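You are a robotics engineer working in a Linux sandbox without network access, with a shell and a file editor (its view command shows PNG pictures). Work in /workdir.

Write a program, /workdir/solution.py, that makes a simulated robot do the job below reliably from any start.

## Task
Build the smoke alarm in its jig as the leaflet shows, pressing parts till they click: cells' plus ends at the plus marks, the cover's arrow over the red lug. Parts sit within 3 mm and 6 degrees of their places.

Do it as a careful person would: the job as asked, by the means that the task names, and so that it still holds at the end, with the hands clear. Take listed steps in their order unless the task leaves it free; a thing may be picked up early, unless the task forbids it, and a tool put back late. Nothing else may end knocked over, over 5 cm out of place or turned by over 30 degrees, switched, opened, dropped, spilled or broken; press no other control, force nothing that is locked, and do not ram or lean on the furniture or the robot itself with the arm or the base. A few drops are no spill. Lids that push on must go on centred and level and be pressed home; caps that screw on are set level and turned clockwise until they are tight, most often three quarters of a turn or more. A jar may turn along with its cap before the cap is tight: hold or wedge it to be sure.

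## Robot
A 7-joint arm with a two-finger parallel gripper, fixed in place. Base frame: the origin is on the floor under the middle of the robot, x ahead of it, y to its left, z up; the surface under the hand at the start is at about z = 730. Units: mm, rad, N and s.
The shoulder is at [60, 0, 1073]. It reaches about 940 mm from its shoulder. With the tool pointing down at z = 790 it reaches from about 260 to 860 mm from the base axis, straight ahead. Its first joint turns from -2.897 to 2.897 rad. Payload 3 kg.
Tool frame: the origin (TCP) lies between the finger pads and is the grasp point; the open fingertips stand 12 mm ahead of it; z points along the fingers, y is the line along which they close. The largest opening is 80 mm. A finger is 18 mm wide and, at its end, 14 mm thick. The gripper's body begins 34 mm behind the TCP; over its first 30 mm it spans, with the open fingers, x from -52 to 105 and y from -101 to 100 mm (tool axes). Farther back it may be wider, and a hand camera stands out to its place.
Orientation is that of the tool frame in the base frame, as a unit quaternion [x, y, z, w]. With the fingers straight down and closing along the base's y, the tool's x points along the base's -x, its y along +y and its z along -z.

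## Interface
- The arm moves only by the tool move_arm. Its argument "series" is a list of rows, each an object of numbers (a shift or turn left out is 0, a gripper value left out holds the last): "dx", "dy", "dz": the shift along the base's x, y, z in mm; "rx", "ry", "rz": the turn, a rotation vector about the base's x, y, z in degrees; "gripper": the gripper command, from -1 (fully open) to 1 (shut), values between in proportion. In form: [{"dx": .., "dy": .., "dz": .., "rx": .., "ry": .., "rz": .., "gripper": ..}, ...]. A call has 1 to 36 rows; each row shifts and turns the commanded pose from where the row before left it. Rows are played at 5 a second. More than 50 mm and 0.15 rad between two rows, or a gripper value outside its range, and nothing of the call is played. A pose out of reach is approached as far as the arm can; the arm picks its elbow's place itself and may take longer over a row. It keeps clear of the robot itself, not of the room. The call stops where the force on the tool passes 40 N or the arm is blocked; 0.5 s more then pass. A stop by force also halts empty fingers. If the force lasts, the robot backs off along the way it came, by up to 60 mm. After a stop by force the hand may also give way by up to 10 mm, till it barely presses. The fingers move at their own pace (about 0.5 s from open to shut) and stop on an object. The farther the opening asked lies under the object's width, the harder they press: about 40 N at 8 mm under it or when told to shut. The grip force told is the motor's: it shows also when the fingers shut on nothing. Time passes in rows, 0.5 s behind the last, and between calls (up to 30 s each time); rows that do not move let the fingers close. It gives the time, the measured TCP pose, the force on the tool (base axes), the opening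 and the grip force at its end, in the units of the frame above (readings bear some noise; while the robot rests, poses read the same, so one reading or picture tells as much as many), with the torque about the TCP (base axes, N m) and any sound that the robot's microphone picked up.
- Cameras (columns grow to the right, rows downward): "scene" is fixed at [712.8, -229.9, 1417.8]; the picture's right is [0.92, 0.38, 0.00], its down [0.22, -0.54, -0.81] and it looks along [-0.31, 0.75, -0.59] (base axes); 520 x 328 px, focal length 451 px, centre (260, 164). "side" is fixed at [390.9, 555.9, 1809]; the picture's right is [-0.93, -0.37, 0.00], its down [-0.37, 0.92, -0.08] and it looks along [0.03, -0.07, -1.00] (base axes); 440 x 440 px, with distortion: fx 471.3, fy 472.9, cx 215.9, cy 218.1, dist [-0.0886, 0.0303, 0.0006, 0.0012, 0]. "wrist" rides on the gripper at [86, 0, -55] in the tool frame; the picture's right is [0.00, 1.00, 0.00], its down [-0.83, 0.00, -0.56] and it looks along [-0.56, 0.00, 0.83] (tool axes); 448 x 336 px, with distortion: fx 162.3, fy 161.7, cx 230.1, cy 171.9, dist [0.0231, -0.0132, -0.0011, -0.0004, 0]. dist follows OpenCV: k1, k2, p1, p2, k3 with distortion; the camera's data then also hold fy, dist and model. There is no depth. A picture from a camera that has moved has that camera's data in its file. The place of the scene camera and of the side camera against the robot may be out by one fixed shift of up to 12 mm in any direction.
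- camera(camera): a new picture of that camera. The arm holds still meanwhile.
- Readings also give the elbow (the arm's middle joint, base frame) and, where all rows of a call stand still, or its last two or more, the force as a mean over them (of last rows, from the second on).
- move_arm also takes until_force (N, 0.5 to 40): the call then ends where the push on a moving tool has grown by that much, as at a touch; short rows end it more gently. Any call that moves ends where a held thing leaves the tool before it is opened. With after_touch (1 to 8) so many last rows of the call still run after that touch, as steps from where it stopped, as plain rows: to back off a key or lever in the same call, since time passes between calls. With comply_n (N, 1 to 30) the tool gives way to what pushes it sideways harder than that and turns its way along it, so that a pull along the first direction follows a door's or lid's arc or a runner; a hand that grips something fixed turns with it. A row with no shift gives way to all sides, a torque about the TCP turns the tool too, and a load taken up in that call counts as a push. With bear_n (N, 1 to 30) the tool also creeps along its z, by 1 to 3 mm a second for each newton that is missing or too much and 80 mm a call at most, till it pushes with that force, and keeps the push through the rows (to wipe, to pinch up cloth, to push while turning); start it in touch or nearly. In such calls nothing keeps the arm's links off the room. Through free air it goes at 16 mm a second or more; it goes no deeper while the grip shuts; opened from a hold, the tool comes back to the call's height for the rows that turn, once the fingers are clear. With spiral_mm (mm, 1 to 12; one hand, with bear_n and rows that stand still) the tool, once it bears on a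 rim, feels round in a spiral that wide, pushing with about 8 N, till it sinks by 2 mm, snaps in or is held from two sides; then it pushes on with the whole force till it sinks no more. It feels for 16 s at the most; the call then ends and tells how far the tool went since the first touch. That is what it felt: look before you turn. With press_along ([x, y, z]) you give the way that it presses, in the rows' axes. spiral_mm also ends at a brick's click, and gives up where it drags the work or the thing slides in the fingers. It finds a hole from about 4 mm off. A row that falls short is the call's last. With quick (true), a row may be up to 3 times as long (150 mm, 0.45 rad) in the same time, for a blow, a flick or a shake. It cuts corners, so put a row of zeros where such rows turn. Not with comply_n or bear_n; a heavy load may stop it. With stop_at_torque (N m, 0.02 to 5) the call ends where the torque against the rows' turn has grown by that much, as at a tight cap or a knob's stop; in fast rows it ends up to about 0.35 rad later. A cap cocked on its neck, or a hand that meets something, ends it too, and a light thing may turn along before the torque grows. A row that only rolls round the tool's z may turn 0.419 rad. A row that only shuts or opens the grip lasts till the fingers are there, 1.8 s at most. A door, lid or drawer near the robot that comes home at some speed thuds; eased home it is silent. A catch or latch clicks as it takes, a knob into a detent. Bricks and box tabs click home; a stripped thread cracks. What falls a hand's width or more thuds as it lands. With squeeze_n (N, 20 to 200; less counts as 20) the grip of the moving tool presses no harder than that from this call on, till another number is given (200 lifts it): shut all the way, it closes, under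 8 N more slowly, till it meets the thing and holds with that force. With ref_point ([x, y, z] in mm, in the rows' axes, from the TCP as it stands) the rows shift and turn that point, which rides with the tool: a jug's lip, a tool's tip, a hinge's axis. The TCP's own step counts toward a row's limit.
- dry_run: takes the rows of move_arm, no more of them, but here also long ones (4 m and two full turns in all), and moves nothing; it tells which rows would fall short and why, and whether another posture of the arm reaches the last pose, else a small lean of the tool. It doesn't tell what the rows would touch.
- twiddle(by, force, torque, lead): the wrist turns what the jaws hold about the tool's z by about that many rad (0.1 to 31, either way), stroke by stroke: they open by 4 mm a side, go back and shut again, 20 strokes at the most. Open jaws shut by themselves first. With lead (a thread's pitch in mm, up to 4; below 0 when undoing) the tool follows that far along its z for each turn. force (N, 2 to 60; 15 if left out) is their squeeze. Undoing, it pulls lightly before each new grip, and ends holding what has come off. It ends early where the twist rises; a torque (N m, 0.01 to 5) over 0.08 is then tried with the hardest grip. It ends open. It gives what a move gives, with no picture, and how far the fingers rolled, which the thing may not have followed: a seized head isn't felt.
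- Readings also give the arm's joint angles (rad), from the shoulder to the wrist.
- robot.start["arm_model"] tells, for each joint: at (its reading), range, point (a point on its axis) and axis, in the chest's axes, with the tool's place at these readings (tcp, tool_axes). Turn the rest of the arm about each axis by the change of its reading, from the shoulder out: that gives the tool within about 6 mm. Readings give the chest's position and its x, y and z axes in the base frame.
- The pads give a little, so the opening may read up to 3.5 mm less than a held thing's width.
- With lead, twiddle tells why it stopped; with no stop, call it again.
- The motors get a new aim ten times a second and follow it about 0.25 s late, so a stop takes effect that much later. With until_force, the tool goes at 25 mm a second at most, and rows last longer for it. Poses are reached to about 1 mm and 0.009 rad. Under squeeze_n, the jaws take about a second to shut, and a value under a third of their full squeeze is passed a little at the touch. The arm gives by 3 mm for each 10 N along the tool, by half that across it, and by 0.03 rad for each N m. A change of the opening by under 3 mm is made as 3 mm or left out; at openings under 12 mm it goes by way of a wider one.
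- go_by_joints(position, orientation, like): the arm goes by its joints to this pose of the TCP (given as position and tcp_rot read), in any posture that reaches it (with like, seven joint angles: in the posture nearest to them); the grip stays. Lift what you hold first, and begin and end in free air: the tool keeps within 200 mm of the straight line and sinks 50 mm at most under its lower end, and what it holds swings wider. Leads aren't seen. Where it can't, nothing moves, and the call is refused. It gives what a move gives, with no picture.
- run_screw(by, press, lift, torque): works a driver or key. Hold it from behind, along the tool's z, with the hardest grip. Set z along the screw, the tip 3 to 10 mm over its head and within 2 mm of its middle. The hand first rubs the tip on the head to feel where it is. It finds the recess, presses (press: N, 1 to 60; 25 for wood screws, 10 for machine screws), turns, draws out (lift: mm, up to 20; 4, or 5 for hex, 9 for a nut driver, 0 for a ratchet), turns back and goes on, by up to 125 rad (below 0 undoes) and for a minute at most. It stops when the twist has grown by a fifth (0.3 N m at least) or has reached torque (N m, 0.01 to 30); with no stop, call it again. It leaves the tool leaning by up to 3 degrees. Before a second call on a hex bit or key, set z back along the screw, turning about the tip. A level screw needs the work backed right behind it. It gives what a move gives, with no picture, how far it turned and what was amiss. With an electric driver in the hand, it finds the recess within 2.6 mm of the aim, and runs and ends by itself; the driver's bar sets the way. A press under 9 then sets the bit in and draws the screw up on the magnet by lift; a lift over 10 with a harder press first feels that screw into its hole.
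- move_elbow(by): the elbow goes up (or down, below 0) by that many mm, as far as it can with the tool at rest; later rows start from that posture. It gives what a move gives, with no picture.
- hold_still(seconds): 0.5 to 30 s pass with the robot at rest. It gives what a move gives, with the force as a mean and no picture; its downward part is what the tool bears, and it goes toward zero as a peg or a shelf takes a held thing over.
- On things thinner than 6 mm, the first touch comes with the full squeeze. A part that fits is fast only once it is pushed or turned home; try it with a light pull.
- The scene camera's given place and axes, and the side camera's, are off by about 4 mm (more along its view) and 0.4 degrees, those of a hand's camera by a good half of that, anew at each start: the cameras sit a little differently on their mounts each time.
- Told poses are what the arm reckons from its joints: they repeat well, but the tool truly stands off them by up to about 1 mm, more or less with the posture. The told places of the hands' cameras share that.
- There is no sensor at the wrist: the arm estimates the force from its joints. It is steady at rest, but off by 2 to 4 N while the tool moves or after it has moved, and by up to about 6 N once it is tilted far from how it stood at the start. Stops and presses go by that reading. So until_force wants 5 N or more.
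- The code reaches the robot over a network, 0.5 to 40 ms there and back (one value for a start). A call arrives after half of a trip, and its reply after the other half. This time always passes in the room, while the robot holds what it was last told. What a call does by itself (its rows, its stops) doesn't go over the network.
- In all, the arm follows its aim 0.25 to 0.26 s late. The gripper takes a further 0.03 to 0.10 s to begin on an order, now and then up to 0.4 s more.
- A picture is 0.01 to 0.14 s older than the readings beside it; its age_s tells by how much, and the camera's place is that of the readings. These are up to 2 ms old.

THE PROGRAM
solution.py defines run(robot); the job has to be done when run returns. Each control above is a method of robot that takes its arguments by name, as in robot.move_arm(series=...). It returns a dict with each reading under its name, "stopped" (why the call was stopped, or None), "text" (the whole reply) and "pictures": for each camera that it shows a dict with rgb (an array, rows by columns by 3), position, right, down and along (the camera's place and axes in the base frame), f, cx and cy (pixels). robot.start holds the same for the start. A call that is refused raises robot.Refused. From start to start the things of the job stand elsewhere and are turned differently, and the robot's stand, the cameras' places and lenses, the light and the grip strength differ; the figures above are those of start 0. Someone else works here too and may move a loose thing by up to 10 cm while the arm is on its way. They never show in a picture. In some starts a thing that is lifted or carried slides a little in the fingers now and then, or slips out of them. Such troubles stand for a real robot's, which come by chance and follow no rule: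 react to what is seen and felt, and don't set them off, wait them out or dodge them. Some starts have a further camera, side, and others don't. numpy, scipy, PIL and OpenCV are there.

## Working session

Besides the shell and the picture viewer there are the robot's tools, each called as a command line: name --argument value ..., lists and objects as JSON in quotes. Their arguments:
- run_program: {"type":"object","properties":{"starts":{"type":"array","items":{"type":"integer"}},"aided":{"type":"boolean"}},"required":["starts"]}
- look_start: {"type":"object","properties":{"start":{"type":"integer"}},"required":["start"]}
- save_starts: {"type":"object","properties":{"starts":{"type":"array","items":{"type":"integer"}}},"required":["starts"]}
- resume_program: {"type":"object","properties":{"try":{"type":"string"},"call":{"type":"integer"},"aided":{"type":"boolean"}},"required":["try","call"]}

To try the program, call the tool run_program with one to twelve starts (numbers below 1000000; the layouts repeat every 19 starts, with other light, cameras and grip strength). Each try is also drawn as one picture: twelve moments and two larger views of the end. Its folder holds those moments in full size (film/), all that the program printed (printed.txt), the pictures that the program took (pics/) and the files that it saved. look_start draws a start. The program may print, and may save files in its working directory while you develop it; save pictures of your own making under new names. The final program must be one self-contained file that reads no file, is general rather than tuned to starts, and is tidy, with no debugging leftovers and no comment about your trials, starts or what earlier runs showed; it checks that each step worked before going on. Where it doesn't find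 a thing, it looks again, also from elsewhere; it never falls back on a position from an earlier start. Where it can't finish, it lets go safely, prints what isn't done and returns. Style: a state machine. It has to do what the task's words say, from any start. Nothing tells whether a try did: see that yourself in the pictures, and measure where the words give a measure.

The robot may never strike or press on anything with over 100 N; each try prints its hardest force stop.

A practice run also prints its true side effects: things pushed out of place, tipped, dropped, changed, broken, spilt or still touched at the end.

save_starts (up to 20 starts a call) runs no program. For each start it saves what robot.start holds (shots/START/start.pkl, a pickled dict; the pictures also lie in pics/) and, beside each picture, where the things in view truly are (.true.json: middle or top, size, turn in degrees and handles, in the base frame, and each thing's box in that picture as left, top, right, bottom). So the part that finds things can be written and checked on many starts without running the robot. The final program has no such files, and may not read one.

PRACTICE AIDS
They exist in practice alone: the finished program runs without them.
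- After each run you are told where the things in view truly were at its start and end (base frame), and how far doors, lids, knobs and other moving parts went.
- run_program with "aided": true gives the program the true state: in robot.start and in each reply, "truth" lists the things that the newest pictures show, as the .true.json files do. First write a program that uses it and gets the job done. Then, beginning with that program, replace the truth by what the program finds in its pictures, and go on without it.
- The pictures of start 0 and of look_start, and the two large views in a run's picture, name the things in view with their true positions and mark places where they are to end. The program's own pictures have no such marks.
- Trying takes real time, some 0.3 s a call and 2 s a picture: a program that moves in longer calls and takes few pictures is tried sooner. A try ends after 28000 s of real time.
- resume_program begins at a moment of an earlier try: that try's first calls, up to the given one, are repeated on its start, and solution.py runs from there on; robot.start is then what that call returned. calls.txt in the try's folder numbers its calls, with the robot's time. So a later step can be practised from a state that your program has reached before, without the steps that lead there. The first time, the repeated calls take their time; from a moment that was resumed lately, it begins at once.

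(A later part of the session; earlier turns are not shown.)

```bash
cd /workdir && cat src/d_kin.py src/e_arm.py src/f_room.py src/g_grips.py
```

```text
# ---------------------------------------------------------------- the arm's geometry

NEAR_BASE = 400.0


def tool_pose(x, y, z, yaw, lean=0.0):
    """The tool pointing down, its camera looking towards yaw; a positive lean tips its body that way too."""
    return frame(x, y, z, yaw, 180.0 + lean)


def bearing(point):
    """Direction of a point as seen from the shoulder."""
    return heading((point[0] - 60.0, point[1]))


def wrist_turn(pose):
    """The tool's yaw against the arm's bearing, counted within the range of the last joint."""
    return wrap(heading(pose[:3, 1]) - 90 - bearing(pose[:3, 3]) - 45) + 45


class Kinematics:
    """Forward and inverse kinematics from the arm model that the robot tells."""

    def __init__(self, start):
        model = start["arm_model"]
        chest = np.array(start["chest position"], float)
        self.zero = np.array(model["at"], float)
        self.limits = np.array(model["range"], float)
        self.points = np.array(model["point"], float) + chest
        self.axes = np.array(model["axis"], float)
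        self.tool = frame(*(chest + model["tcp"]))
        self.tool[:3, :3] = Rotation.from_matrix(np.array(model["tool_axes"]).T).as_matrix()

    def forward(self, joints):
        """The tool's pose, a point on each joint's axis, and the axes."""
        chain, points, axes = np.eye(4), [], []
        for angle, point, axis in zip(joints - self.zero, self.points, self.axes):
            points.append(apply(chain, point))
            axes.append(chain[:3, :3] @ axis)
            chain = chain @ nudged(np.eye(4), np.r_[0, 0, 0, axis * angle], point)
        return chain @ self.tool, np.array(points), np.array(axes)

    def solve(self, pose, margin=0.06):
        """Joint angles with the elbow upright, or None where the pose is out of reach."""
        azimuth = math.radians(bearing(pose[:3, 3]))
        joints = np.array([azimuth, 0.5, 0.0, 2.2, 0.0, 0.5, -math.radians(wrist_turn(pose))])
        for _ in range(25):
            tool, points, axes = self.forward(joints)
            error = np.r_[(pose[:3, 3] - tool[:3, 3]) / 300, turn_between(tool, pose)]
            if norm(error) < 2e-3:
                inside = (joints > self.limits[:, 0] + margin) & (joints < self.limits[:, 1] - margin)
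                return joints if inside.all() else None
            jacobian = np.vstack([np.cross(axes, tool[:3, 3] - points).T / 300, axes.T])
            jacobian[:, 2] = 0
            step = jacobian.T @ np.linalg.solve(jacobian @ jacobian.T + 1e-3 * np.eye(6), error)
            joints = joints + step * min(1.0, 0.5 / np.abs(step).max())
        return None

    def reaches(self, pose):
        """Close to its base, the arm brings an upright tool in further by swinging the elbow out."""
        radius = norm(pose[:2, 3])
        if pose[2, 2] < -0.9 and 320 < radius < NEAR_BASE:
            pose = shifted(pose, *(pose[:2, 3] * (NEAR_BASE / radius - 1)))
        return self.solve(pose) is not None

# ---------------------------------------------------------------- moving the arm

FINGERTIP = 12.2
STIFFNESS = 2.9
ROW_KEYS = ("dx", "dy", "dz", "rx", "ry", "rz")


class Setback(Exception):
    """Something did not go as planned; the step can be tried again."""


def stance(pose):
    """The tool's place, its yaw counted within the wrist's range, and what is left of its attitude."""
    yaw = bearing(pose[:3, 3]) + wrist_turn(pose)
    rest = tool_pose(0, 0, 0, yaw)[:3, :3].T @ pose[:3, :3]
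    return np.r_[pose[:3, 3], yaw, np.degrees(Rotation.from_matrix(rest).as_rotvec())]


def from_stance(values):
    pose = tool_pose(*values[:4])
    pose[:3, :3] = pose[:3, :3] @ cv2.Rodrigues(np.radians(values[4:]))[0]
    return pose


def between(start, end, step=35.0, turn=7.5):
    """Poses from just after the start up to the end. They bend round the robot's base,
    and the wrist turns the way that its joint allows."""
    a, b = stance(start), stance(end)
    count = max(1, math.ceil(norm(b[:3] - a[:3]) / step), math.ceil(norm(b[3:] - a[3:]) / turn))
    nearest = min(NEAR_BASE, norm(a[:2]), norm(b[:2]))
    poses = []
    for k in range(count):
        values = a + (b - a) * (k + 1) / count
        values[:2] *= max(1.0, nearest / norm(values[:2]))
        poses.append(from_stance(values))
    return poses


def through(poses, step=35.0, turn=7.5):
    """The way from the first pose through all the others."""
    return [pose for a, b in zip(poses, poses[1:]) if not np.allclose(a, b, atol=1e-3) for pose in between(a, b, step, turn)]


class Arm:
    """Keeps track of the commanded pose and turns poses into rows."""

    def __init__(self, robot):
        self.robot = robot
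        self.kinematics = Kinematics(robot.start)
        self.latched = False
        self.take(robot.start)
        self.aim = self.pose

    def take(self, reading):
        self.reading = reading
        self.pose = frame(*reading["position"])
        self.pose[:3, :3] = Rotation.from_quat(reading["tcp_rot"]).as_matrix()
        self.force = np.array(reading.get("mean force", reading["ft_force"]), float)
        self.width = float(reading["width"])
        self.joints = np.array(reading["joint angles"], float)
        self.stopped = reading["stopped"] or next((key for key in reading if key.startswith("out of reach")), None)
        self.listen(reading)

    def listen(self, reading):
        """Notes whether the last thing heard was a part snapping in or popping out."""
        for sound in re.findall("snap|click|pop", str(reading.get("heard"))):
            self.latched = sound != "pop"

    def rows(self, poses):
        return [dict(zip(ROW_KEYS, map(float, np.r_[b[:3, 3] - a[:3, 3], np.degrees(turn_between(a, b))])))
                for a, b in zip([self.aim] + poses, poses)]

    def play(self, poses, opening=None, rest=0, **options):
        """Goes through the poses, one a row; returns whether all rows were played."""
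        rows = self.rows(poses + (poses[-1:] or [self.aim]) * max(rest, not poses))
        if opening is not None:
            rows[0]["gripper"] = float(np.clip(1 - opening / 40, -1, 1))
        for first in range(0, len(rows), 36):
            self.take(self.robot.move_arm(series=rows[first:first + 36], **options))
            if self.stopped:
                self.aim = self.pose
                if "left the tool" in self.stopped:
                    raise Setback("it slipped out of the fingers")
                return False
        self.aim = poses[-1] if poses else self.aim
        return True

    def move(self, *poses, step=35.0, **options):
        return self.play(through([self.aim, *poses], step), **options)

    def rise(self, height, **options):
        return self.move(shifted(self.aim, z=height), **options)

    def grip(self, opening, **options):
        self.play([], opening, **options)
        self.play([])

    def settle(self, pose, tolerance=0.25, tries=5):
        """Goes to a pose and works off what friction leaves of the way."""
        self.move(pose, rest=1)
        for _ in range(tries):
            error = np.r_[pose[:3, 3] - self.pose[:3, 3], turn_between(self.pose, pose)]
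            if self.stopped or norm(error[:2]) < tolerance and norm(error[3:]) < 0.012:
                break
            self.move(nudged(self.aim, 0.6 * error, self.aim[:3, 3]), rest=1)
        return not self.stopped

    def feel_down(self, depth, force=6.0, step=3.0):
        """Lowers the tool until it touches something; returns whether it did."""
        return not self.move(shifted(self.aim, z=-depth), step=step, until_force=force)

    def repose(self, pose):
        """Goes to a pose in free air by the joints, ending with the elbow upright."""
        joints = self.kinematics.solve(pose)
        self.take(self.robot.go_by_joints(position=pose[:3, 3].tolist(), like=joints.tolist(),
                                          orientation=Rotation.from_matrix(pose[:3, :3]).as_quat().tolist()))
        self.aim = self.pose if self.stopped else pose

# ---------------------------------------------------------------- room for the hand

MARGINS = (1, 2, 4, 7, 11)


def box_points(x, y, z, pitch):
    """A grid of points over the faces of a box."""
    axes = [np.linspace(low, high, max(2, math.ceil(abs(high - low) / pitch) + 1)) for low, high in (x, y, z)]
    grid = np.stack(np.meshgrid(*axes, indexing="ij"), -1)
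    on_face = np.ones(grid.shape[:3], bool)
    on_face[1:-1, 1:-1, 1:-1] = False
    return grid[on_face]


HAND_BODY = np.vstack([box_points((-22, 22), (-101, 101), (-50, -34), 7),
                       box_points((-31, 31), (-101, 101), (-100, -50), 9),
                       box_points((-54, -30), (-35, 35), (-85, -48), 7),
                       box_points((30, 76), (-14, 14), (-83, -62), 7),
                       box_points((76, 98), (-14, 14), (-83, -52), 7),
                       box_points((98, 108), (-14, 14), (-83, -62), 7),
                       box_points((-55, 55), (-55, 55), (-280, -100), 22)])


@lru_cache(maxsize=None)
def finger_points(width, opening):
    """The space that the fingers sweep between an opening and a part's width."""
    near, far = width / 2, opening / 2
    one = np.vstack([box_points((-9, 9), (near, far + 14.5), (-8, FINGERTIP), 2),
                     box_points((-10, 10), (near, far + 20), (-17, -8), 4),
                     box_points((-11, 11), (near, far + 27), (-34, -17), 5)])
    return np.vstack([one, one * (1, -1, 1)])


def corner_points(solids):
    """Points on the outlines of a model's solids."""
    return mark_places(solids, edge_marks([replace(s, traced=True) for s in solids], np.zeros(3), 4))[0]


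def height_patch(low, heights):
    """Heights on a millimetre grid that begins at a corner, widened by each of the margins."""
    return low, np.array([widened(heights.astype(np.float32), margin) for margin in MARGINS])


class Thing:
    """A model at a pose."""

    def __init__(self, kind, pose, score=1.0):
        self.kind, self.pose, self.score = kind, pose, score
        self.solids = MODELS[kind]

    @cached_property
    def outline(self):
        return apply(self.pose, corner_points(self.solids))

    @property
    def centre(self):
        return (self.outline.min(0) + self.outline.max(0)) / 2

    def from_above(self, x, y):
        """Its heights over a grid (0 beside it), and which solid is on top there."""
        eye = self.centre + (0, 0, 1e5)
        rays = np.c_[x.ravel(), y.ravel(), np.full(x.size, self.centre[2])] - eye
        back = inverse(self.pose)
        reach, met = cast(self.solids, apply(back, eye), rays @ back[:3, :3].T)
        return np.where(met >= 0, eye[2] + reach * rays[:, 2], 0).reshape(x.shape), met.reshape(x.shape)

    @cached_property
    def patch(self):
        low = np.floor(self.outline.min(0)[:2]).astype(int) - MARGINS[-1] - 1
        high = np.ceil(self.outline.max(0)[:2]).astype(int) + MARGINS[-1] + 2
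        x, y = np.mgrid[low[0]:high[0], low[1]:high[1]]
        return height_patch(low, self.from_above(x, y)[0])


class Relief:
    """The heights of all that stands on the table, against which poses of the hand are checked."""

    def __init__(self, patches, table):
        self.table = table
        self.low = np.min([low for low, _ in patches], axis=0) - 1
        size = np.max([low + maps.shape[1:] for low, maps in patches], axis=0) + 1 - self.low
        self.maps = np.zeros((len(MARGINS), *size), np.float32)
        for low, maps in patches:
            x, y = low - self.low
            window = self.maps[:, x:x + maps.shape[1], y:y + maps.shape[2]]
            np.maximum(window, maps, out=window)

    def heights(self, points, level):
        """The heights of the things under the points, these things widened by one of the margins."""
        cells = np.clip(np.rint(points[:, :2]).astype(int) - self.low, 0, np.array(self.maps.shape[1:]) - 1)
        return self.maps[level, cells[:, 0], cells[:, 1]]

    def gap(self, points, level):
        return float((points[:, 2] - self.heights(points, level)).min())

    def room(self, tool, width, opening):
        """The widest margin that the hand keeps at a pose, or 0 where it would touch something."""
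        body, fingers = apply(tool, HAND_BODY), apply(tool, finger_points(width, opening))
        if body[:, 2].min() < self.table + 2.5 or fingers[:, 2].min() < self.table + 0.3:
            return 0
        kept = 0
        for level, margin in enumerate(MARGINS):
            if self.gap(fingers, level) < 0.5 or self.gap(body, max(level, 2)) < 3:
                break
            kept = margin
        return kept

    def passes(self, body, hanging):
        """Whether the hand's body and what hangs below it are well clear, as for travelling."""
        return (min(body[:, 2].min(), hanging[:, 2].min()) > self.table + 10
                and self.gap(body, -1) > 8 and self.gap(hanging, -2) > 6)

# ---------------------------------------------------------------- ways to hold the parts

@dataclass
class Grip:
    """The tool's pose in a part's frame, the part's width there, the opening to come and go with,
    and how much further the fingers may close."""
    tool: np.ndarray
    width: float
    opening: float
    play: float = 5.0


def from_above(width, tips, yaws=range(0, 360, 15), at=(0.0, 0.0), slack=9.0):
    return [Grip(tool_pose(*at, tips + FINGERTIP, yaw), width, width + slack) for yaw in yaws]


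CELL_FLAT = frame(pitch=90)

GRIPS = {
    "shell": [grip for a in (30, 150, 210, 330) for grip in from_above(3.0, 7.0, (a - 90, a + 90), polar(68.1, a))],
    "board": from_above(12.6, 8.0, at=(46.1, 19.1)),
    "chamber": from_above(39.3, 2.0),
    "emitter": from_above(11.6, 8.0, (0, 180)),
    "receiver": from_above(11.6, 8.0, (0, 180)),
    "pipe": from_above(11.3, 8.0),
    "radio": from_above(12.6, 7.5, (90, 270)),
    "horn": from_above(24.5, 7.0),
    "screen": from_above(44.6, 13.0),
    "lid": from_above(44.6, 6.3),
    "cell": [replace(grip, tool=inverse(CELL_FLAT) @ grip.tool) for grip in from_above(50.0, -1.5, (90, 270), (0.6, 0))],
    "cover": from_above(53.2, 31.5, (*range(-45, 31, 15), *range(105, 166, 15))),
    "cap": from_above(15.0, 17.5),
    "button": from_above(16.2, 6.8),
}

ROUND = ("pipe", "horn", "screen", "lid", "cap", "button")
TWO_WAY = ("emitter", "receiver", "radio")
BOX_SIDE_LEAN, CAMERA_SIDE_LEAN = 50.0, -33.0


def level_cell(pose):
    """The same cell, spun about its axis so that its x points down."""
    axis = pose[:3, 2]
    return frame(*pose[:3, 3], heading(axis), math.degrees(math.acos(np.clip(axis[2], -1, 1))))


def right_way_up(thing):
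    return abs(thing.pose[2, 2]) < 0.6 if thing.kind == "cell" else thing.pose[2, 2] > 0.85


def extent(thing, yaw):
    """The least and the greatest coordinates of a thing in level axes turned by yaw."""
    points = apply(frame(yaw=-yaw), thing.outline)
    return points.min(0), points.max(0)


def side_headings(thing):
    """Directions along which a thing that is not upright can be turned a quarter: its top, if that lies level."""
    if abs(thing.pose[2, 2]) < 0.7:
        return [heading(thing.pose[:3, 2])]
    return [heading(thing.pose[:3, 0]) + turn for turn in range(0, 360, 90 if thing.kind in TWO_WAY else 30)]


def turning_grips(thing, table):
    """Leaning grips on a lying thing, each with the opposite lean that brings its top up."""
    for top in side_headings(thing):
        low, high = extent(thing, top)
        middle = (low + high) / 2
        for lean, other in ((BOX_SIDE_LEAN, CAMERA_SIDE_LEAN), (CAMERA_SIDE_LEAN, BOX_SIDE_LEAN)):
            place = apply(frame(yaw=top), (max(low[0] + 16.2, middle[0]), middle[1], max(table + 15.8, middle[2] + 1)))
            tool = tool_pose(*place, top if lean > 0 else top + 180, lean)
            yield Grip(inverse(thing.pose) @ tool, high[1] - low[1], high[1] - low[1] + 9), other


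def upright_grips(thing, table, skew):
    """Grips from above, square to a thing or askew by some degrees."""
    if right_way_up(thing) and not skew:
        yield from GRIPS[thing.kind]
    if right_way_up(thing) and not skew and thing.kind != "cell":
        return
    for turn in {quarter + side * skew for quarter in (0, 90, 180, 270) for side in (-1, 1)}:
        yaw = side_headings(thing)[0] + turn
        low, high = extent(thing, yaw)
        width, middle = high[1] - low[1], (low + high) / 2
        for along, tips in itertools.product((0, -6, 6), (-5, -1.5)) if width < 68 else ():
            place = apply(frame(yaw=yaw), (middle[0] + along, middle[1], max(table + 1.5, middle[2] + tips) + FINGERTIP))
            yield Grip(inverse(thing.pose) @ tool_pose(*place, yaw), width, width + 7, width - 4)


def shifting_grips(thing, table, lean, skew):
    """Grips, with the tool upright or leaning, by which a thing can be moved as it lies."""
    sink = FINGERTIP * (math.cos(math.radians(lean)) - 1) + 9 * abs(math.sin(math.radians(lean)))
    for grip in upright_grips(thing, table, skew):
        yield replace(grip, tool=grip.tool @ frame(z=-sink, pitch=lean))


def resting(kind, pose, table):
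    """The thing as it comes to lie on the table: on the face that is nearest to being down."""
    up = pose[2, :3]
    if kind not in TWO_WAY and abs(up[2]) < 0.7:
        flat = np.array([up[0], up[1], 0.0]) / norm(up[:2])
    else:
        flat = np.where(np.abs(up) == np.abs(up).max(), np.sign(up), 0.0)
    thing = Thing(kind, pose)
    thing = Thing(kind, nudged(pose, np.r_[0, 0, 0, np.cross(pose[:3, :3] @ flat, (0, 0, 1))], thing.centre))
    return Thing(kind, shifted(thing.pose, z=table - thing.outline[:, 2].min()))
```

```bash
cd /workdir && cat src/h_find.py src/i_bench.py
```

```text
# ---------------------------------------------------------------- finding things in pictures

ON_SIDE, ON_EDGE, UPSIDE_DOWN = frame(pitch=90), frame(pitch=90) @ frame(yaw=90), frame(pitch=180)
USUAL_LAYS = {"cell": [ON_SIDE], "pipe": [ON_SIDE, frame()],
              **{kind: [ON_SIDE, frame()] for kind in TWO_WAY}}
OTHER_LAYS = {"cell": [], "shell": [], "cover": [], "board": [UPSIDE_DOWN], "jig": [], "screen": [ON_SIDE],
              "pipe": [UPSIDE_DOWN], **{kind: [ON_EDGE, UPSIDE_DOWN] for kind in TWO_WAY}}
SMALL = ("emitter", "receiver", "radio", "pipe", "button", "horn")
FLAT = ((0, 0),)
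PROPS = {"board": FLAT + ((11, 0), (6, 6), (6, -6), (11, 11), (11, -11)),
         "cell": FLAT + ((3, 0), (4, 9), (4, -9), (8, 20), (8, -20))}
RED_MARKS = {"jig": ((-13, -76.5, 15.8), (13, -76.5, 15.8)), "shell": ((-3, -74.4, 5.2), (3, -74.4, 5.2)),
             "cover": ((0, -59.9, 29.3), (-40, -20.5, 29.3))}
CARVING_LEVELS = (0, 8, 16, 25, 35, 50, 65, 80, 100, 120, 140)
JITTER = np.vstack([np.zeros(6), np.random.default_rng(0).normal(size=(39, 6))])


def lays_of(kind, all_ways):
    return USUAL_LAYS.get(kind, [frame()]) + (OTHER_LAYS.get(kind, [UPSIDE_DOWN, ON_SIDE]) if all_ways else [])


def thinned(points, count):
    return points[np.random.default_rng(0).permutation(len(points))[:count]]


class Template:
    """What a thing that lies one way looks like from above: points of each colour, and points around it."""

    def __init__(self, kind, lay):
        thing = Thing(kind, lay)
        self.colour = thing.solids[0].colour
        low, high = thing.outline.min(0), thing.outline.max(0)
        self.height = high[2] - low[2]
        gap = 2.5 + 0.25 * self.height
        x, y = np.mgrid[low[0] - 2 * gap:high[0] + 2 * gap, low[1] - 2 * gap:high[1] + 2 * gap]
        heights, met = thing.from_above(x, y)
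        points = np.stack([x, y, np.where(met < 0, low[2] + self.height / 2, heights)], -1)
        colours = np.array([solid.colour for solid in thing.solids] + ["table"])[met]
        origin = np.r_[points[met >= 0].mean(0)[:2], low[2]]
        self.pose = frame(*-origin) @ lay
        self.size = math.sqrt((met >= 0).sum() / math.pi)
        self.shares = {colour: (colours == colour).sum() / (met >= 0).sum() for colour in sorted(set(colours[met >= 0]))}
        self.patches = []
        for colour in self.shares:
            region = colours == colour
            core = ndimage.binary_erosion(region)
            weight = 1.0 if colour == self.colour else 0.5
            self.patches.append((colour, weight, thinned(points[core if core.sum() > 12 else region] - origin, int(80 * weight))))
        distance = ndimage.distance_transform_edt(met < 0)
        self.around = thinned(points[(distance > gap) & (distance < 1.6 * gap)] - origin, 60)
        length, breadth = high[:2] - low[:2]
        self.slides = [k * length / 9 for k in range(-3, 4) if abs(k) <= max(0.0, length / breadth - 0.55)]
        self.round = kind in ROUND and abs(lay[2, 2]) > 0.9


class SheetTemplate:
    """The lower part of the leaflet's white margin, and points just outside it."""
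    colour = "paper"
    pose = frame(roll=62)

    def __init__(self):
        def margin(inset):
            return [(x, inset, 0) for x in np.linspace(-195, 195, 30)] + [
                (side * (210 - 1.5 * inset), y, 0) for side in (-1, 1) for y in np.linspace(10, 90, 10)]
        self.patches = [("paper", 1.0, apply(self.pose, margin(6)))]
        self.around = apply(self.pose, margin(-6))


@lru_cache(maxsize=None)
def templates(kind, all_ways):
    return [Template(kind, lay) for lay in lays_of(kind, all_ways)]


class Evidence:
    """Pictures of the table, and what is still unexplained in them."""

    def __init__(self, views, table, decoys=()):
        self.views, self.table, self.decoys = views, table, decoys
        self.explained = [np.zeros(view.image.shape[:2], np.float32) for view in views]
        self.known = []
        self.maps = {}

    def claim(self, thing, supports=False):
        """Takes a thing as found. Where it may support others, only its own colours are explained."""
        self.known.append(thing)
        self.maps.clear()
        for view, explained in zip(self.views, self.explained):
            shown = view.render(thing.solids, thing.pose, thing.outline)
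            if not supports:
                np.maximum(explained, widened((shown >= 0).astype(np.float32), 1), out=explained)
            for colour in {solid.colour for solid in thing.solids} if (shown >= 0).any() else ():
                region = np.isin(shown, [k for k, solid in enumerate(thing.solids) if solid.colour == colour])
                np.maximum(explained, widened(region.astype(np.float32), 2) * view.likeness(colour), out=explained)

    def ignore(self, solids, pose):
        for view, explained in zip(self.views, self.explained):
            explained[view.render(solids, pose) >= 0] = 1.0

    def map(self, index, colour, palette):
        """The likeness to a colour, as against the thing's other colours and what is explained."""
        if (index, colour, palette) not in self.maps:
            view = self.views[index]
            like = view.likeness(colour)
            rivals = sum(view.likeness(other) ** 2 for other in palette) + 0.02
            self.maps[index, colour, palette] = like ** 2 / rivals * (like > self.explained[index])
        return self.maps[index, colour, palette]

    def seen(self, points, colour, palette, indices):
        """How much a two-dimensional array of points looks like a colour, over the pictures that show them."""
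        total, weights = 0.0, 1e-3
        for index in indices:
            view = self.views[index]
            pixels = view.project(points)
            weight = view.inside(pixels) * view.sample(pixels, view.unblocked, cv2.INTER_NEAREST)
            weight = weight * np.minimum((view.eye[2] - self.table) ** 2 / ((points - view.eye) ** 2).sum(-1), 0.8)
            total = total + weight * view.sample(pixels, self.map(index, colour, palette), cv2.INTER_LINEAR)
            weights = weights + weight
        return total / weights

    def best_views(self, point, count=3):
        indices = [index for index, view in enumerate(self.views) if view.sees(point)]
        return sorted(indices, key=lambda index: norm(self.views[index].eye - point))[:count]

    def candidates(self, template, palette, area, lift, count=5):
        """The places in an area where a blob of the template's colour and size is seen."""
        pitch = float(np.clip(template.size / 3, 2, 6))
        points, allowed = area.grid(pitch, self.table + lift + 0.7 * template.height, 2 * template.size)
        response, complete = 0.0, 1.0
        for colour, share in template.shares.items():
            if share > 0.07:
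                seen = self.seen(points, colour, palette, range(len(self.views))).astype(np.float32)
                inner, outer = (cv2.GaussianBlur(seen, (0, 0), k * template.size / pitch) for k in (0.6, 1.5))
                response = response + np.minimum(inner - 0.8 * outer, 0.7 * share) / math.sqrt(share)
                complete = complete * np.minimum(0.3 + widened(inner, 3) / (0.3 * share), 1.0)
        response = response * complete
        peaks = (response == ndimage.maximum_filter(response, 5)) & (response > 0.06) & allowed
        return points[peaks][np.argsort(-response[peaks])[:count]]

    def match(self, template, palette, places, indices):
        """Scores rows of (x, y, z, yaw, pitch, roll) by how well the template's colours are seen there."""
        turns = Rotation.from_euler("ZYX", places[:, 3:], degrees=True).as_matrix().transpose(0, 2, 1)

        def mean(points, colour):
            return self.seen(points @ turns + places[:, None, :3], colour, palette, indices).mean(1)

        inside = sum(weight * mean(points, colour) for colour, weight, points in template.patches)
        return inside / sum(patch[1] for patch in template.patches) - 0.6 * mean(template.around, template.colour)

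    def climb(self, template, palette, place, steps, indices):
        for scale in (1.0, 0.7, 0.5, 0.3):
            places = place + JITTER * steps * scale
            scores = self.match(template, palette, places, indices)
            place = places[scores.argmax()]
        return scores.max(), place

    def guesses(self, template, palette, point, props):
        """The best-matching poses of a template near a point, for two of its turns, with their scores.
        The props are the heights and tilts at which the thing may lie."""
        indices = self.best_views(point)
        if not indices:
            return []
        shift = 1.5 + 0.12 * template.size
        steps = np.array([shift, shift, 0, 0 if template.round else 5, 0, 0])
        place = np.r_[point[:2], self.table + props[0][0], 0, 0, 0]
        if template.size > 50:
            place = self.climb(template, palette, place, steps, indices)[1]
        place[2] = self.table
        yaws = np.arange(0, 1 if template.round else 360, 3 if template.size > 50 else 9)
        places = np.array([[place + (*polar(slide, yaw), lift, yaw, tilt, 0) for yaw in yaws]
                           for lift, tilt in props for slide in template.slides])
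        scores = np.array([self.match(template, palette, row, indices) for row in places])
        places, scores = places[scores.argmax(0), range(len(yaws))], scores.max(0)
        tops = np.flatnonzero(scores == ndimage.maximum_filter1d(scores, max(1, len(yaws) // 6), mode="wrap"))
        found = []
        for place in places[tops[np.argsort(-scores[tops])[:2]]]:
            score, place = self.climb(template, palette, place, steps, indices)
            for _ in props[1:3]:
                score, place = self.climb(template, palette, place, (2, 2, 2.5, 3, 4, 3), indices)
            found.append((score, frame(*place) @ template.pose))
        return found

    def turned_to_marks(self, kind, pose):
        """The pose of a round thing, turned so that its red marks lie where most red is seen."""
        poses = [pose @ frame(yaw=yaw) for yaw in range(0, 360, 2)]
        points = np.array([apply(turned, RED_MARKS[kind]) for turned in poses])
        red = self.seen(points, "red", palette_of(kind), range(len(self.views))).mean(1)
        return poses[ndimage.gaussian_filter1d(red, 1.5, mode="wrap").argmax()]

    def fitted(self, kind, pose, propped):
        thing = Thing(kind, pose)
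        views = [self.views[index] for index in self.best_views(thing.centre)]
        others = [(other.solids, other.pose) for other in self.known
                  if other.kind != "leaflet" and norm(other.centre - thing.centre) < 130]
        return fit(views, thing.solids, pose, (3, 3, 3, 6, 6, 8) if propped else (3, 3, 0, 0, 0, 8),
                   ground=ground_of(kind), others=others)

    def attached(self, thing, palette):
        """How much of a thing's colour goes on beyond it, as a plug's lead or a tray does."""
        radius = np.linalg.norm(thing.outline[:, :2] - thing.centre[:2], axis=1).max()
        rings = [[(*(thing.centre[:2] + polar(radius + gap, a)), self.table + 4) for a in range(0, 360, 4)] for gap in (14, 20, 26)]
        return self.seen(np.array(rings), thing.solids[0].colour, palette, self.best_views(thing.centre, 2)).max(1).min()

    def resemblance(self, thing):
        """How well the thing's colours, where its pose puts them, cover those that are seen in and around it."""
        palette = palette_of(thing.kind)
        colours = sorted({solid.colour for solid in thing.solids})
        shared, total = np.zeros(len(colours)), np.full(len(colours), 1e-3)
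        for index in self.best_views(thing.centre):
            view = self.views[index]
            shown = view.render(thing.solids, thing.pose, thing.outline)
            margin = round(5 * view.focal[0] / norm(view.eye - thing.centre))
            window = (widened((shown >= 0).astype(np.uint8), margin) * view.unblocked > 0) & (self.explained[index] < 0.5)
            for k, colour in enumerate(colours):
                drawn = np.isin(shown[window], [n for n, solid in enumerate(thing.solids) if solid.colour == colour])
                seen = np.clip(2 * self.map(index, colour, palette)[window] - 0.5, 0, 1)
                shared[k] += 2 * seen[drawn].sum()
                total[k] += seen.sum() + drawn.sum()
        weights = total ** 0.4
        return float(weights @ (shared / total) / weights.sum())

    def judged(self, kind, pose, propped):
        """A guess, fitted to the edges in the pictures and scored."""
        pose, edges = self.fitted(kind, pose, propped)
        thing = Thing(kind, level_cell(pose) if kind == "cell" else pose)
        thing.score = 0.6 * self.resemblance(thing) + 0.4 * edges - 0.06 * propped
        if kind in SMALL or unusual(thing):
            thing.score -= 0.6 * self.attached(thing, palette_of(kind))
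        return thing

    def find(self, kind, area, all_ways=False, props=None, expected=None):
        """The best find of a kind of thing in an area, scored from 0 to 1; None if there is no trace of it."""
        props, palette = props or PROPS.get(kind, FLAT), palette_of(kind)
        ways = templates(kind, all_ways)
        poses = [] if expected is None else [expected]
        points = [*self.candidates(ways[0], palette, area, props[0][0]), *(Thing(kind, pose).centre for pose in poses)]
        for template in ways:
            guesses = sorted((guess for point in points for guess in self.guesses(template, palette, point, props)),
                             key=lambda guess: -guess[0])
            poses += [pose for score, pose in guesses[:3] if score > 0.55 * guesses[0][0] > 0.05]
        finds = [self.judged(kind, pose, props != FLAT) for pose in poses]
        if props != FLAT:
            low = [thing for thing in finds if thing.centre[2] < self.table + ways[0].height / 2 + 3]
            finds += [self.judged(kind, resting(kind, thing.pose, self.table).pose, False) for thing in low]
        if kind in RED_MARKS and finds:
            finds.append(self.judged(kind, self.turned_to_marks(kind, best_of(finds).pose), props != FLAT))
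        return best_of(thing for thing in finds if not any(
            decoy.kind == kind and norm(decoy.centre - thing.centre) < 25 for decoy in self.decoys))

    def find_raised(self, kind, area, top, expected=None):
        """The best find of a thing that may have fallen on others, which stand up to a top."""
        finds = [self.find(kind, area, True, ((lift, 0), (lift + 3, 12), (lift + 3, -12)), expected)
                 for lift in range(10, round(top - self.table) + 1, 11)]
        return best_of(finds + [self.find(kind, area, True)])

    def bare_places(self, area):
        """Places with bare table all round them."""
        points, allowed = area.grid(10, self.table, 10)
        bare = allowed & (self.seen(points, "table", ("table",), range(len(self.views))) > 0.5)
        return points[ndimage.binary_erosion(bare, np.ones((5, 5)))][:, :2]

    def shows(self, points, maps):
        """Whether any picture shows the points where its map is set."""
        shown = np.zeros(points.shape[:2], bool)
        for view, marked in zip(self.views, maps):
            pixels = view.project(points)
            shown |= view.inside(pixels) & (view.sample(pixels, marked * view.unblocked, cv2.INTER_NEAREST) > 0)
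        return shown

    def clutter(self, area, pitch=3):
        """All else that stands in an area, carved out of the space in which no picture shows table.
        Returns the map's corner, its heights, and where flat black trays lie."""
        corners = apply(area.pose, [(x, y, 0) for x in area.x for y in area.y])[:, :2]
        low, high = np.floor(corners.min(0)).astype(int), np.ceil(corners.max(0)).astype(int)
        x, y = np.mgrid[low[0]:high[0]:pitch, low[1]:high[1]:pitch] + pitch / 2
        points = np.stack([x, y, np.full(x.shape, self.table)], -1)
        local = apply(inverse(area.pose), points)
        table = [view.open_table for view in self.views]
        odd = [(view.likeness("table") < 0.3) & (explained < 0.2) for view, explained in zip(self.views, self.explained)]
        light = [marked & (view.shades[1] > -0.7) for view, marked in zip(self.views, odd)]

        def filled(level):
            return ~self.shows(points + (0, 0, level), table) & self.shows(points + (0, 0, level), odd)

        known = Relief([thing.patch for thing in self.known], self.table).heights(points.reshape(-1, 3), 1).reshape(x.shape)
        inside = (local[..., 0] == local[..., 0].clip(*area.x)) & (local[..., 1] == local[..., 1].clip(*area.y))
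        labels, count = ndimage.label(ndimage.binary_opening(inside & (known == 0) & filled(0), np.ones((2, 2))))
        dark = ndimage.mean(~self.shows(points, light), labels, range(count + 1)) > 0.4
        trays = dark[labels] & (labels > 0)
        standing = ndimage.binary_closing((labels > 0) & ~trays, np.ones((13, 13)), border_value=1) & inside & (known == 0)
        heights = np.zeros(x.shape, np.float32)
        for level, above in zip(CARVING_LEVELS, CARVING_LEVELS[1:]):
            heights[ndimage.binary_opening(standing & filled(level), np.ones((3, 3)))] = self.table + above
        return low, *(grid.repeat(pitch, 0).repeat(pitch, 1) for grid in (heights, trays))

    def find_leaflet(self, jig):
        """The leaflet, which leans somewhere behind the jig."""
        template, palette, indices = SheetTemplate(), ("paper", "table"), range(len(self.views))
        places = np.array([(*apply(jig, (x, y, 0)), heading(jig[:3, 0]) + turn, 0, 0)
                           for x in range(-200, 201, 40) for y in range(100, 221, 8) for turn in range(-9, 10, 3)])
        place = places[self.match(template, palette, places, indices).argmax()]
        for spread in (15, 5):
            score, place = self.climb(template, palette, place, np.array([spread, spread, 0, 1, 0, 0]), indices)
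        return Thing("leaflet", frame(*place) @ template.pose, score)


def unusual(thing):
    """Whether a thing lies otherwise than it is commonly put down."""
    return thing.kind != "cell" and not any(abs(thing.pose[2, :3] @ lay[2, :3]) > 0.8 and thing.pose[2, 2] > -0.8
                                            for lay in lays_of(thing.kind, False))


def best_of(finds):
    return max((thing for thing in finds if thing), key=lambda thing: thing.score - 0.06 * unusual(thing), default=None)


def palette_of(kind):
    """A thing's own colours, and those that could be taken for them."""
    rivals = {"table", "black", "lettering"} if kind == "cell" else {"table", "black"}
    return tuple(sorted({solid.colour for solid in MODELS[kind]} | rivals))


def ground_of(kind):
    """The colour taken to lie behind a thing's outline; a cell may lie on light or dark."""
    return "mesh" if kind == "cell" else "table"


@dataclass
class Area:
    """A rectangle on the table, given in a frame."""
    pose: np.ndarray
    x: tuple
    y: tuple

    def grid(self, pitch, height, border=0.0):
        """Its points at a height, with a border around it, and which of them are its own and within the arm's reach."""
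        x, y = np.mgrid[self.x[0] - border:self.x[1] + border:pitch, self.y[0] - border:self.y[1] + border:pitch]
        points = apply(self.pose, np.stack([x, y, 0 * x], -1))
        points[..., 2] = height
        radius = np.linalg.norm(points[..., :2], axis=-1)
        return points, (radius > 300) & (radius < 930) & (x == x.clip(*self.x)) & (y == y.clip(*self.y))


def around(point, half):
    return Area(frame(*point), (-half, half), (-half, half))

# ---------------------------------------------------------------- the workplace

TRAY_RIM, TRAY_FLOOR = 11.0, 0.5
CRUISING = 50.0


class Bench:
    """Knows what lies where, and moves the hand among it."""

    def __init__(self, robot):
        self.robot = robot
        self.arm = Arm(robot)
        self.mount = CAMERA_MOUNT
        self.things = {}
        self.seated = set()
        self.handled = set()
        self.decoys = []
        self.failed_grips = []
        self.overview = []
        self.clutter = []
        self.trays = {}
        self.bare = np.zeros((0, 2))

    @property
    def jig(self):
        return self.things["jig"].pose

    @property
    def table(self):
        return self.jig[2, 3]

    @property
    def top(self):
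        return Area(self.jig, TABLE_X, TABLE_Y)

    @property
    def loose(self):
        return [name for name in self.things if name not in self.seated and name not in ("jig", "leaflet")]

    @property
    def work_top(self):
        return max(self.things[name].outline[:, 2].max() for name in self.seated | {"jig"})

    def over_jig(self, thing, radius):
        return np.linalg.norm(thing.outline[:, :2] - self.jig[:2, 3], axis=1).min() < radius

    def relief(self, without=(), tray=TRAY_RIM):
        patches = [thing.patch for name, thing in self.things.items() if name not in without]
        return Relief(patches + self.clutter + self.trays.get(tray, []), self.table)

    def evidence(self, views, without=()):
        evidence = Evidence(views, self.table, self.decoys)
        evidence.ignore(FLOOR, self.jig)
        for name, thing in self.things.items():
            if name not in without:
                evidence.claim(thing, supports=name == "jig" or name in self.seated)
        return evidence

    def neighbours(self, point, without=None, radius=130):
        return [(thing.solids, thing.pose) for name, thing in self.things.items()
                if name not in (without, "leaflet") and norm(thing.centre - point) < radius]

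    def picture(self):
        reading = self.robot.camera(camera="wrist")
        self.arm.listen(reading)
        return View(reading["pictures"]["wrist"], self.arm.width, self.mount)

    def reaches(self, tool):
        return self.arm.kinematics.reaches(tool) and self.arm.kinematics.reaches(shifted(tool, z=35))

    def route(self, goal, opening, load):
        """Waypoints up, across and down to the goal: as low as the things on the way allow,
        and round the leaflet if need be."""
        start, relief = self.arm.aim, self.relief()
        hanging = np.vstack([finger_points(0, round(max(opening or 0, self.arm.width)))[::3], load])
        lowest = max(start[2, 3], goal[2, 3], self.table + CRUISING + hanging[:, 2].max() - 1)
        for height in lowest + np.arange(0, 200, 10):
            ends = [shifted(pose, z=height - pose[2, 3]) for pose in (start, goal)]
            upright = [tool_pose(*stance(pose)[:4]) for pose in ends]
            for retreat in (0, 50, 110):
                aside = [shifted(pose, *(-retreat * self.jig[:3, 1])) for pose in upright]
                if retreat and min(norm(pose[:2, 3]) for pose in aside) < NEAR_BASE - 20:
                    aside = [a if norm(a[:2, 3]) > NEAR_BASE - 20 else b for a, b in zip(aside, upright)]
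                way = [ends[0], upright[0], *aside, upright[1], ends[1]]
                if all(relief.passes(apply(pose, HAND_BODY), apply(pose, hanging)) for pose in through(way, 12, 6)):
                    return way + [goal]
        raise Setback("no free way for the hand")

    def travel(self, goal, opening=None, load=np.zeros((0, 3))):
        way = self.route(goal, opening, load)
        if opening is not None and abs(opening - self.arm.width) > 2 and way[0][2, 3] > self.arm.aim[2, 3] + 1:
            self.go(way[0])
        self.go(*way, opening=opening, rest=1)

    def go(self, *poses, **options):
        if not self.arm.move(*poses, **options):
            raise Setback(f"the arm stopped: {self.arm.stopped}")

    def untwist(self, swing):
        """If the elbow has swung out by more than an angle, brings it upright again, high over the front of the jig."""
        if abs(self.arm.joints[2]) < swing:
            return
        perch = apply(self.jig, (0, -40, 160))
        perch[:2] *= max(1.0, 480 / norm(perch[:2]))
        pose = tool_pose(*perch, bearing(perch) + 45)
        self.travel(pose)
        self.arm.repose(pose)

    def viewpoint(self, point, yaw, height, relief):
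        """A pose with the camera nearly over a point, as low as there is room for; None if there is none."""
        for extras in ((0, 15, 35), (60, 100)):
            for beyond, extra in itertools.product((45, 10, 80), extras):
                tool = tool_pose(*(point[:2] + polar(beyond, yaw)), self.table + height + extra, yaw)
                if (norm(tool[:2, 3]) > NEAR_BASE - 15 and relief.passes(apply(tool, HAND_BODY), apply(tool, finger_points(0, 40)))
                        and self.arm.kinematics.reaches(tool)):
                    return tool
        return None

    def look_at(self, point, height, count=2):
        """Close pictures of a point, as low as may be and from directions well apart."""
        relief = self.relief()
        tools = {turn: self.viewpoint(point, bearing(point) + turn, height, relief) for turn in range(-90, 181, 30)}
        turns = [turn for turn in tools if tools[turn] is not None]
        if not turns:
            raise Setback("no room for the camera")
        now = wrist_turn(self.arm.aim)

        def cost(choice):
            apart = min((abs(wrap(a - b)) for a, b in itertools.combinations(choice, 2)), default=0)
            travel = choice[-1] - choice[0] + min(abs(now - choice[0]), abs(now - choice[-1]))
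            return sum(tools[turn][2, 3] for turn in choice) + 0.1 * travel - min(apart, 120)

        choice = min(itertools.combinations(turns, min(count, len(turns))), key=cost)
        views = []
        for turn in choice if abs(now - choice[0]) < abs(now - choice[-1]) else choice[::-1]:
            self.travel(tools[turn], 40)
            views.append(self.picture())
        return views

    def spots(self, near, relief):
        """Bare places on the table with room around them: the nearest first, and the farther the sparser."""
        ring = np.array([(*polar(r, a), self.table + 1) for r in (0, 12, 24) for a in range(0, 360, 20)])
        given = []
        for spot in sorted(self.bare, key=lambda spot: norm(spot - near[:2])):
            apart = all(norm(spot - other) > 12 + 0.1 * norm(spot - near[:2]) for other in given)
            if apart and NEAR_BASE < norm(spot) < 760 and relief.gap(ring + (*spot, 0), -1) > 0:
                given.append(spot)
                yield spot
```

```bash
cd /workdir && cat src/j_survey.py src/k_job.py
```

```text
# ---------------------------------------------------------------- getting to know the workplace

TABLE_ABOUT = 730.0
SCAN_HEIGHT = 1100.0
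CALIBRATION_POSTS = ((70, -40, 150, 0), (0, 0, 85, -80), (0, 0, 85, 10), (0, 0, 85, 100), (0, 0, 85, 190), (-70, -40, 170, 100))
SURVEY_POSTS = ([(x, -90, 90) for x in (-250, -85, 85, 250)] + [(x, -40, 180) for x in (290, 120, -50, -220)])
LARGEST_FIRST = ("cover", "shell", "board", "cap", "chamber", "lid", "screen", "horn", "first cell", "second cell",
                 "radio", "emitter", "receiver", "pipe", "button")


def kind_of(name):
    return name.split()[-1]


def spot_jig(bench):
    """Looks round from high up, from one station after another, until the jig is seen."""
    here = bench.arm.pose[:2, 3]
    for station in [here] + [polar(520, bearing(here) + swing) for swing in (-45, 45, -90, 0)]:
        for turn in (0, 150, -90):
            bench.go(tool_pose(*station, SCAN_HEIGHT, bearing(station) + turn), opening=80, rest=1)
            jig = Evidence([bench.picture()], TABLE_ABOUT).find("jig", around((0, 0, 0), 930))
            if jig and jig.score > 0.55:
                return jig
    raise Setback("the jig is nowhere to be seen")


def free_spot_on_jig(view, jig):
    """A place on the jig's plate with nothing lying near it."""
    def bareness(at):
        ring = [[(*np.add(at, polar(r, a)), JIG_TOP) for a in range(0, 360, 20)] for r in range(0, 31, 6)]
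        return view.sample(view.project(apply(jig, ring)), view.likeness("navy")).mean() - norm(at) / 1000
    return apply(jig, (*max([(0, 0)] + [polar(35, a) for a in range(0, 360, 45)], key=bareness), JIG_TOP))


def measure_jig(bench, guess):
    """Finds the jig's exact place, its height by touch, and how the wrist camera sits."""
    arm, at = bench.arm, guess.pose[:2, 3]
    bench.go(tool_pose(*at, SCAN_HEIGHT, bearing(at)), tool_pose(*at, 1000, bearing(at)), rest=1)
    overview = bench.picture()
    seen = Evidence([overview], TABLE_ABOUT).find("jig", around((*at, 0), 120))
    if not seen or seen.score < 0.5:
        raise Setback("the jig is not where it seemed to be")
    jig = fit([overview], JIG, seen.pose, (5, 5, 15, 0, 0, 3))[0]
    views = []
    for x, y, height, turn in CALIBRATION_POSTS:
        bench.go(tool_pose(*apply(jig, (x, y, height)), bearing(at) + turn), rest=1)
        views.append(bench.picture())
    spot = free_spot_on_jig(views[-1], jig)
    bench.go(*(tool_pose(*spot[:2], spot[2] + height, bearing(at) + 90) for height in (100, 30)), opening=0, rest=1)
    touched = arm.feel_down(40)
    table = arm.pose[2, 3] - FINGERTIP - JIG_TOP
    arm.rise(90)
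    if not touched:
        raise Setback("the jig's plate was not felt")
    bench.mount, jig, score = calibrate(views, shifted(jig, z=table - jig[2, 3]))
    if score < 0.5:
        raise Setback("the jig's pictures do not agree")
    bench.things["jig"] = Thing("jig", jig)


def survey_views(bench):
    """Pictures of the whole table from two directions."""
    views = []
    for x, y, turn in SURVEY_POSTS:
        place = apply(bench.jig, (x, y, 210))
        place[:2] *= np.clip(norm(place[:2]), NEAR_BASE + 20, 780) / norm(place[:2])
        tool = tool_pose(*place, heading(bench.jig[:3, 0]) + turn, 10)
        bench.go(shifted(bench.arm.aim, z=max(0.0, place[2] - bench.arm.aim[2, 3])), tool, opening=80, rest=1)
        views.append(bench.picture())
    return views


def survey(bench):
    """Finds all loose parts, the clearest first, and the leaflet."""
    bench.overview = survey_views(bench)
    earlier = {name: bench.things.pop(name).pose for name in bench.loose}
    evidence = bench.evidence(bench.overview, without=["leaflet"])
    bench.things["leaflet"] = evidence.find_leaflet(bench.jig)
    evidence.claim(bench.things["leaflet"])
    for least, name in itertools.product((0.5, 0.3), LARGEST_FIRST):
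        if name not in bench.things:
            found = evidence.find(kind_of(name), bench.top, name in bench.handled, expected=earlier.get(name))
            if found and found.score > least:
                bench.things[name] = found
                evidence.claim(found)
    map_clutter(bench)


def map_clutter(bench):
    """Maps whatever else the survey's pictures show on the table, and where the table is bare."""
    evidence = bench.evidence(bench.overview)
    corner, heights, trays = evidence.clutter(bench.top)
    bench.bare = evidence.bare_places(bench.top)
    bench.clutter = [height_patch(corner, heights)]
    bench.trays = {height: [height_patch(corner, trays * (bench.table + height))] for height in (TRAY_RIM, TRAY_FLOOR)}

# ---------------------------------------------------------------- the job

@dataclass
class Step:
    """A part, what it sits on, and its seat there."""
    name: str
    kind: str
    base: str
    seat: np.ndarray
    clicks: bool = True


STEPS_OF_LEAFLET = [
    Step("shell", "shell", "jig", frame(z=JIG_TOP), False),
    Step("board", "board", "shell", frame(z=8), False),
    Step("chamber", "chamber", "board", frame(z=1.7)),
    Step("emitter", "emitter", "chamber", frame(-8, 0, 2.2)),
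    Step("receiver", "receiver", "chamber", frame(8, 0, 2.2)),
    Step("pipe", "pipe", "board", frame(-40.2, -20.5, 1.7)),
    Step("radio", "radio", "board", frame(44.85, -11, 1.7)),
    Step("horn", "horn", "board", frame(-43.1, 4, 1.7)),
    Step("screen", "screen", "chamber", frame(), False),
    Step("lid", "lid", "screen", frame(z=23.2)),
    Step("first cell", "cell", "shell", frame(-0.6, 47, 10) @ CELL_FLAT),
    Step("second cell", "cell", "shell", frame(-0.6, -47, 10) @ CELL_FLAT),
    Step("cover", "cover", "shell", frame(z=6.8)),
    Step("button", "button", "cover", frame(45.2, -20, 29.3)),
    Step("cap", "cap", "cover", frame(z=29.6)),
]


RELEASE = 6.0
CELL_DROP = 7.6


@dataclass
class Plan:
    """How to take a part; with a lean it is set down on the table, without it goes to its seat."""
    grip: Grip
    lean: float = None


def strain(tool):
    return abs(wrist_turn(tool) - 45)


class Planner:
    """Chooses grips and places for which the hand has room and the arm has reach."""

    def __init__(self, bench, step, without, tray=TRAY_RIM):
        self.bench, self.step = bench, step
        self.relief = bench.relief(without, tray)

    def seating(self, grip):
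        """The hand's room and the tool's pose where it puts the part on its seat, turned so as to have most room."""
        kind = self.step.kind
        seat = self.bench.things[self.step.base].pose @ self.step.seat
        turns = range(0, 360, 15) if kind in ROUND else (0, 180) if kind in TWO_WAY else (0,)
        tools = [seat @ frame(yaw=turn) @ grip.tool for turn in turns]
        drop = CELL_DROP if kind == "cell" else 0.0
        rated = [(self.relief.room(shifted(tool, z=drop), grip.width, grip.width + RELEASE), tool) for tool in tools]
        rated.sort(key=lambda pair: (-min(pair[0], 7), strain(pair[1])))
        return next(((room, tool) for room, tool in rated if room and self.bench.reaches(tool)), (0, None))

    def takings(self, thing, grips):
        """The grips that can be had on a thing, the roomiest first, each with its room."""
        rated = [(self.relief.room(thing.pose @ grip.tool, grip.width, grip.opening), grip) for grip in grips]
        rated.sort(key=lambda pair: (-min(pair[0], 7), strain(thing.pose @ pair[1].tool)))
        return ((room, grip) for room, grip in rated if room and self.untried(thing.pose @ grip.tool)
                and self.bench.reaches(thing.pose @ grip.tool))

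    def untried(self, tool):
        """Whether a pose of the fingers differs from all at which they have been hindered."""
        return not any(norm(tool[:3, 3] - other[:3, 3]) < 8 and abs(tool[:3, 1] @ other[:3, 1]) > 0.87
                       and tool[:3, 2] @ other[:3, 2] > 0.95 for other in self.bench.failed_grips)

    def direct(self, thing):
        best, most = None, 0
        for room, grip in self.takings(thing, GRIPS[thing.kind]):
            if min(room, 4) <= most:
                break
            room = min(room, self.seating(grip)[0], 4)
            if room > most:
                best, most = Plan(grip), room
        return best

    def turning(self, thing):
        options = list(turning_grips(thing, self.bench.table))
        for room, grip in self.takings(thing, [grip for grip, _ in options]):
            if room >= 2:
                return Plan(grip, next(lean for other, lean in options if other is grip))
        return None

    def onward(self, thing):
        """A plan that brings the step's part nearer to its seat from where it lies, if there is one."""
        return self.direct(thing) if right_way_up(thing) else self.turning(thing)

    def surely_onward(self, thing):
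        """Whether the work can go on even if the part comes to lie a little off."""
        outward = np.r_[thing.centre[:2] / norm(thing.centre[:2]), 0]
        return all(self.onward(Thing(thing.kind, nudged(thing.pose, np.r_[shift * outward, 0, 0, turn], thing.centre)))
                   for shift, turn in ((-10, -0.15), (10, 0.15), (-10, 0.15), (10, -0.15)))

    def shifting(self, thing, skew):
        """A plan that only moves a thing elsewhere."""
        for lean in (0, 30, -25, 45, CAMERA_SIDE_LEAN):
            for _, grip in self.takings(thing, list(shifting_grips(thing, self.bench.table, lean, skew))):
                return Plan(grip, lean)
        return None

    def parking(self, kind, held, plan, near, avoid):
        """The tool's pose that sets a held part down on a free place, at given distances from some points.
        If it is the step's own part, a place from which the work can go on comes first."""
        table, upright = self.bench.table, tool_pose(0, 0, 0, 0, plan.lean)
        if kind in PROPS:
            upright = resting(kind, upright @ held, table).pose @ inverse(held)
        shape = Thing(kind, upright @ held)
        foot = np.r_[shape.centre[:2], shape.outline[:, 2].min()]
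        spots = (spot for spot in self.bench.spots(near, self.relief)
                 if all(norm(spot - point[:2]) > distance for point, distance in avoid))
        turns = sorted(range(-90, 196, 15), key=lambda turn: abs(turn - (110 if plan.lean < 0 else 45)))
        moves = (frame(*spot, table, bearing(spot) + turn) @ frame(*-foot) for spot in spots for turn in turns)
        tools = (move @ upright for move in moves if self.relief.gap(apply(move, shape.outline), -1) > -1)
        free = (tool for tool in tools
                if self.relief.room(shifted(tool, z=2), plan.grip.width, plan.grip.opening) >= 7 and self.bench.reaches(tool))
        first = None
        for tool in free:
            if kind != self.step.kind or self.surely_onward(resting(kind, tool @ held, table)):
                return tool
            first = tool if first is None else first
        if first is None:
            raise Setback("no free place on the table")
        return first
```

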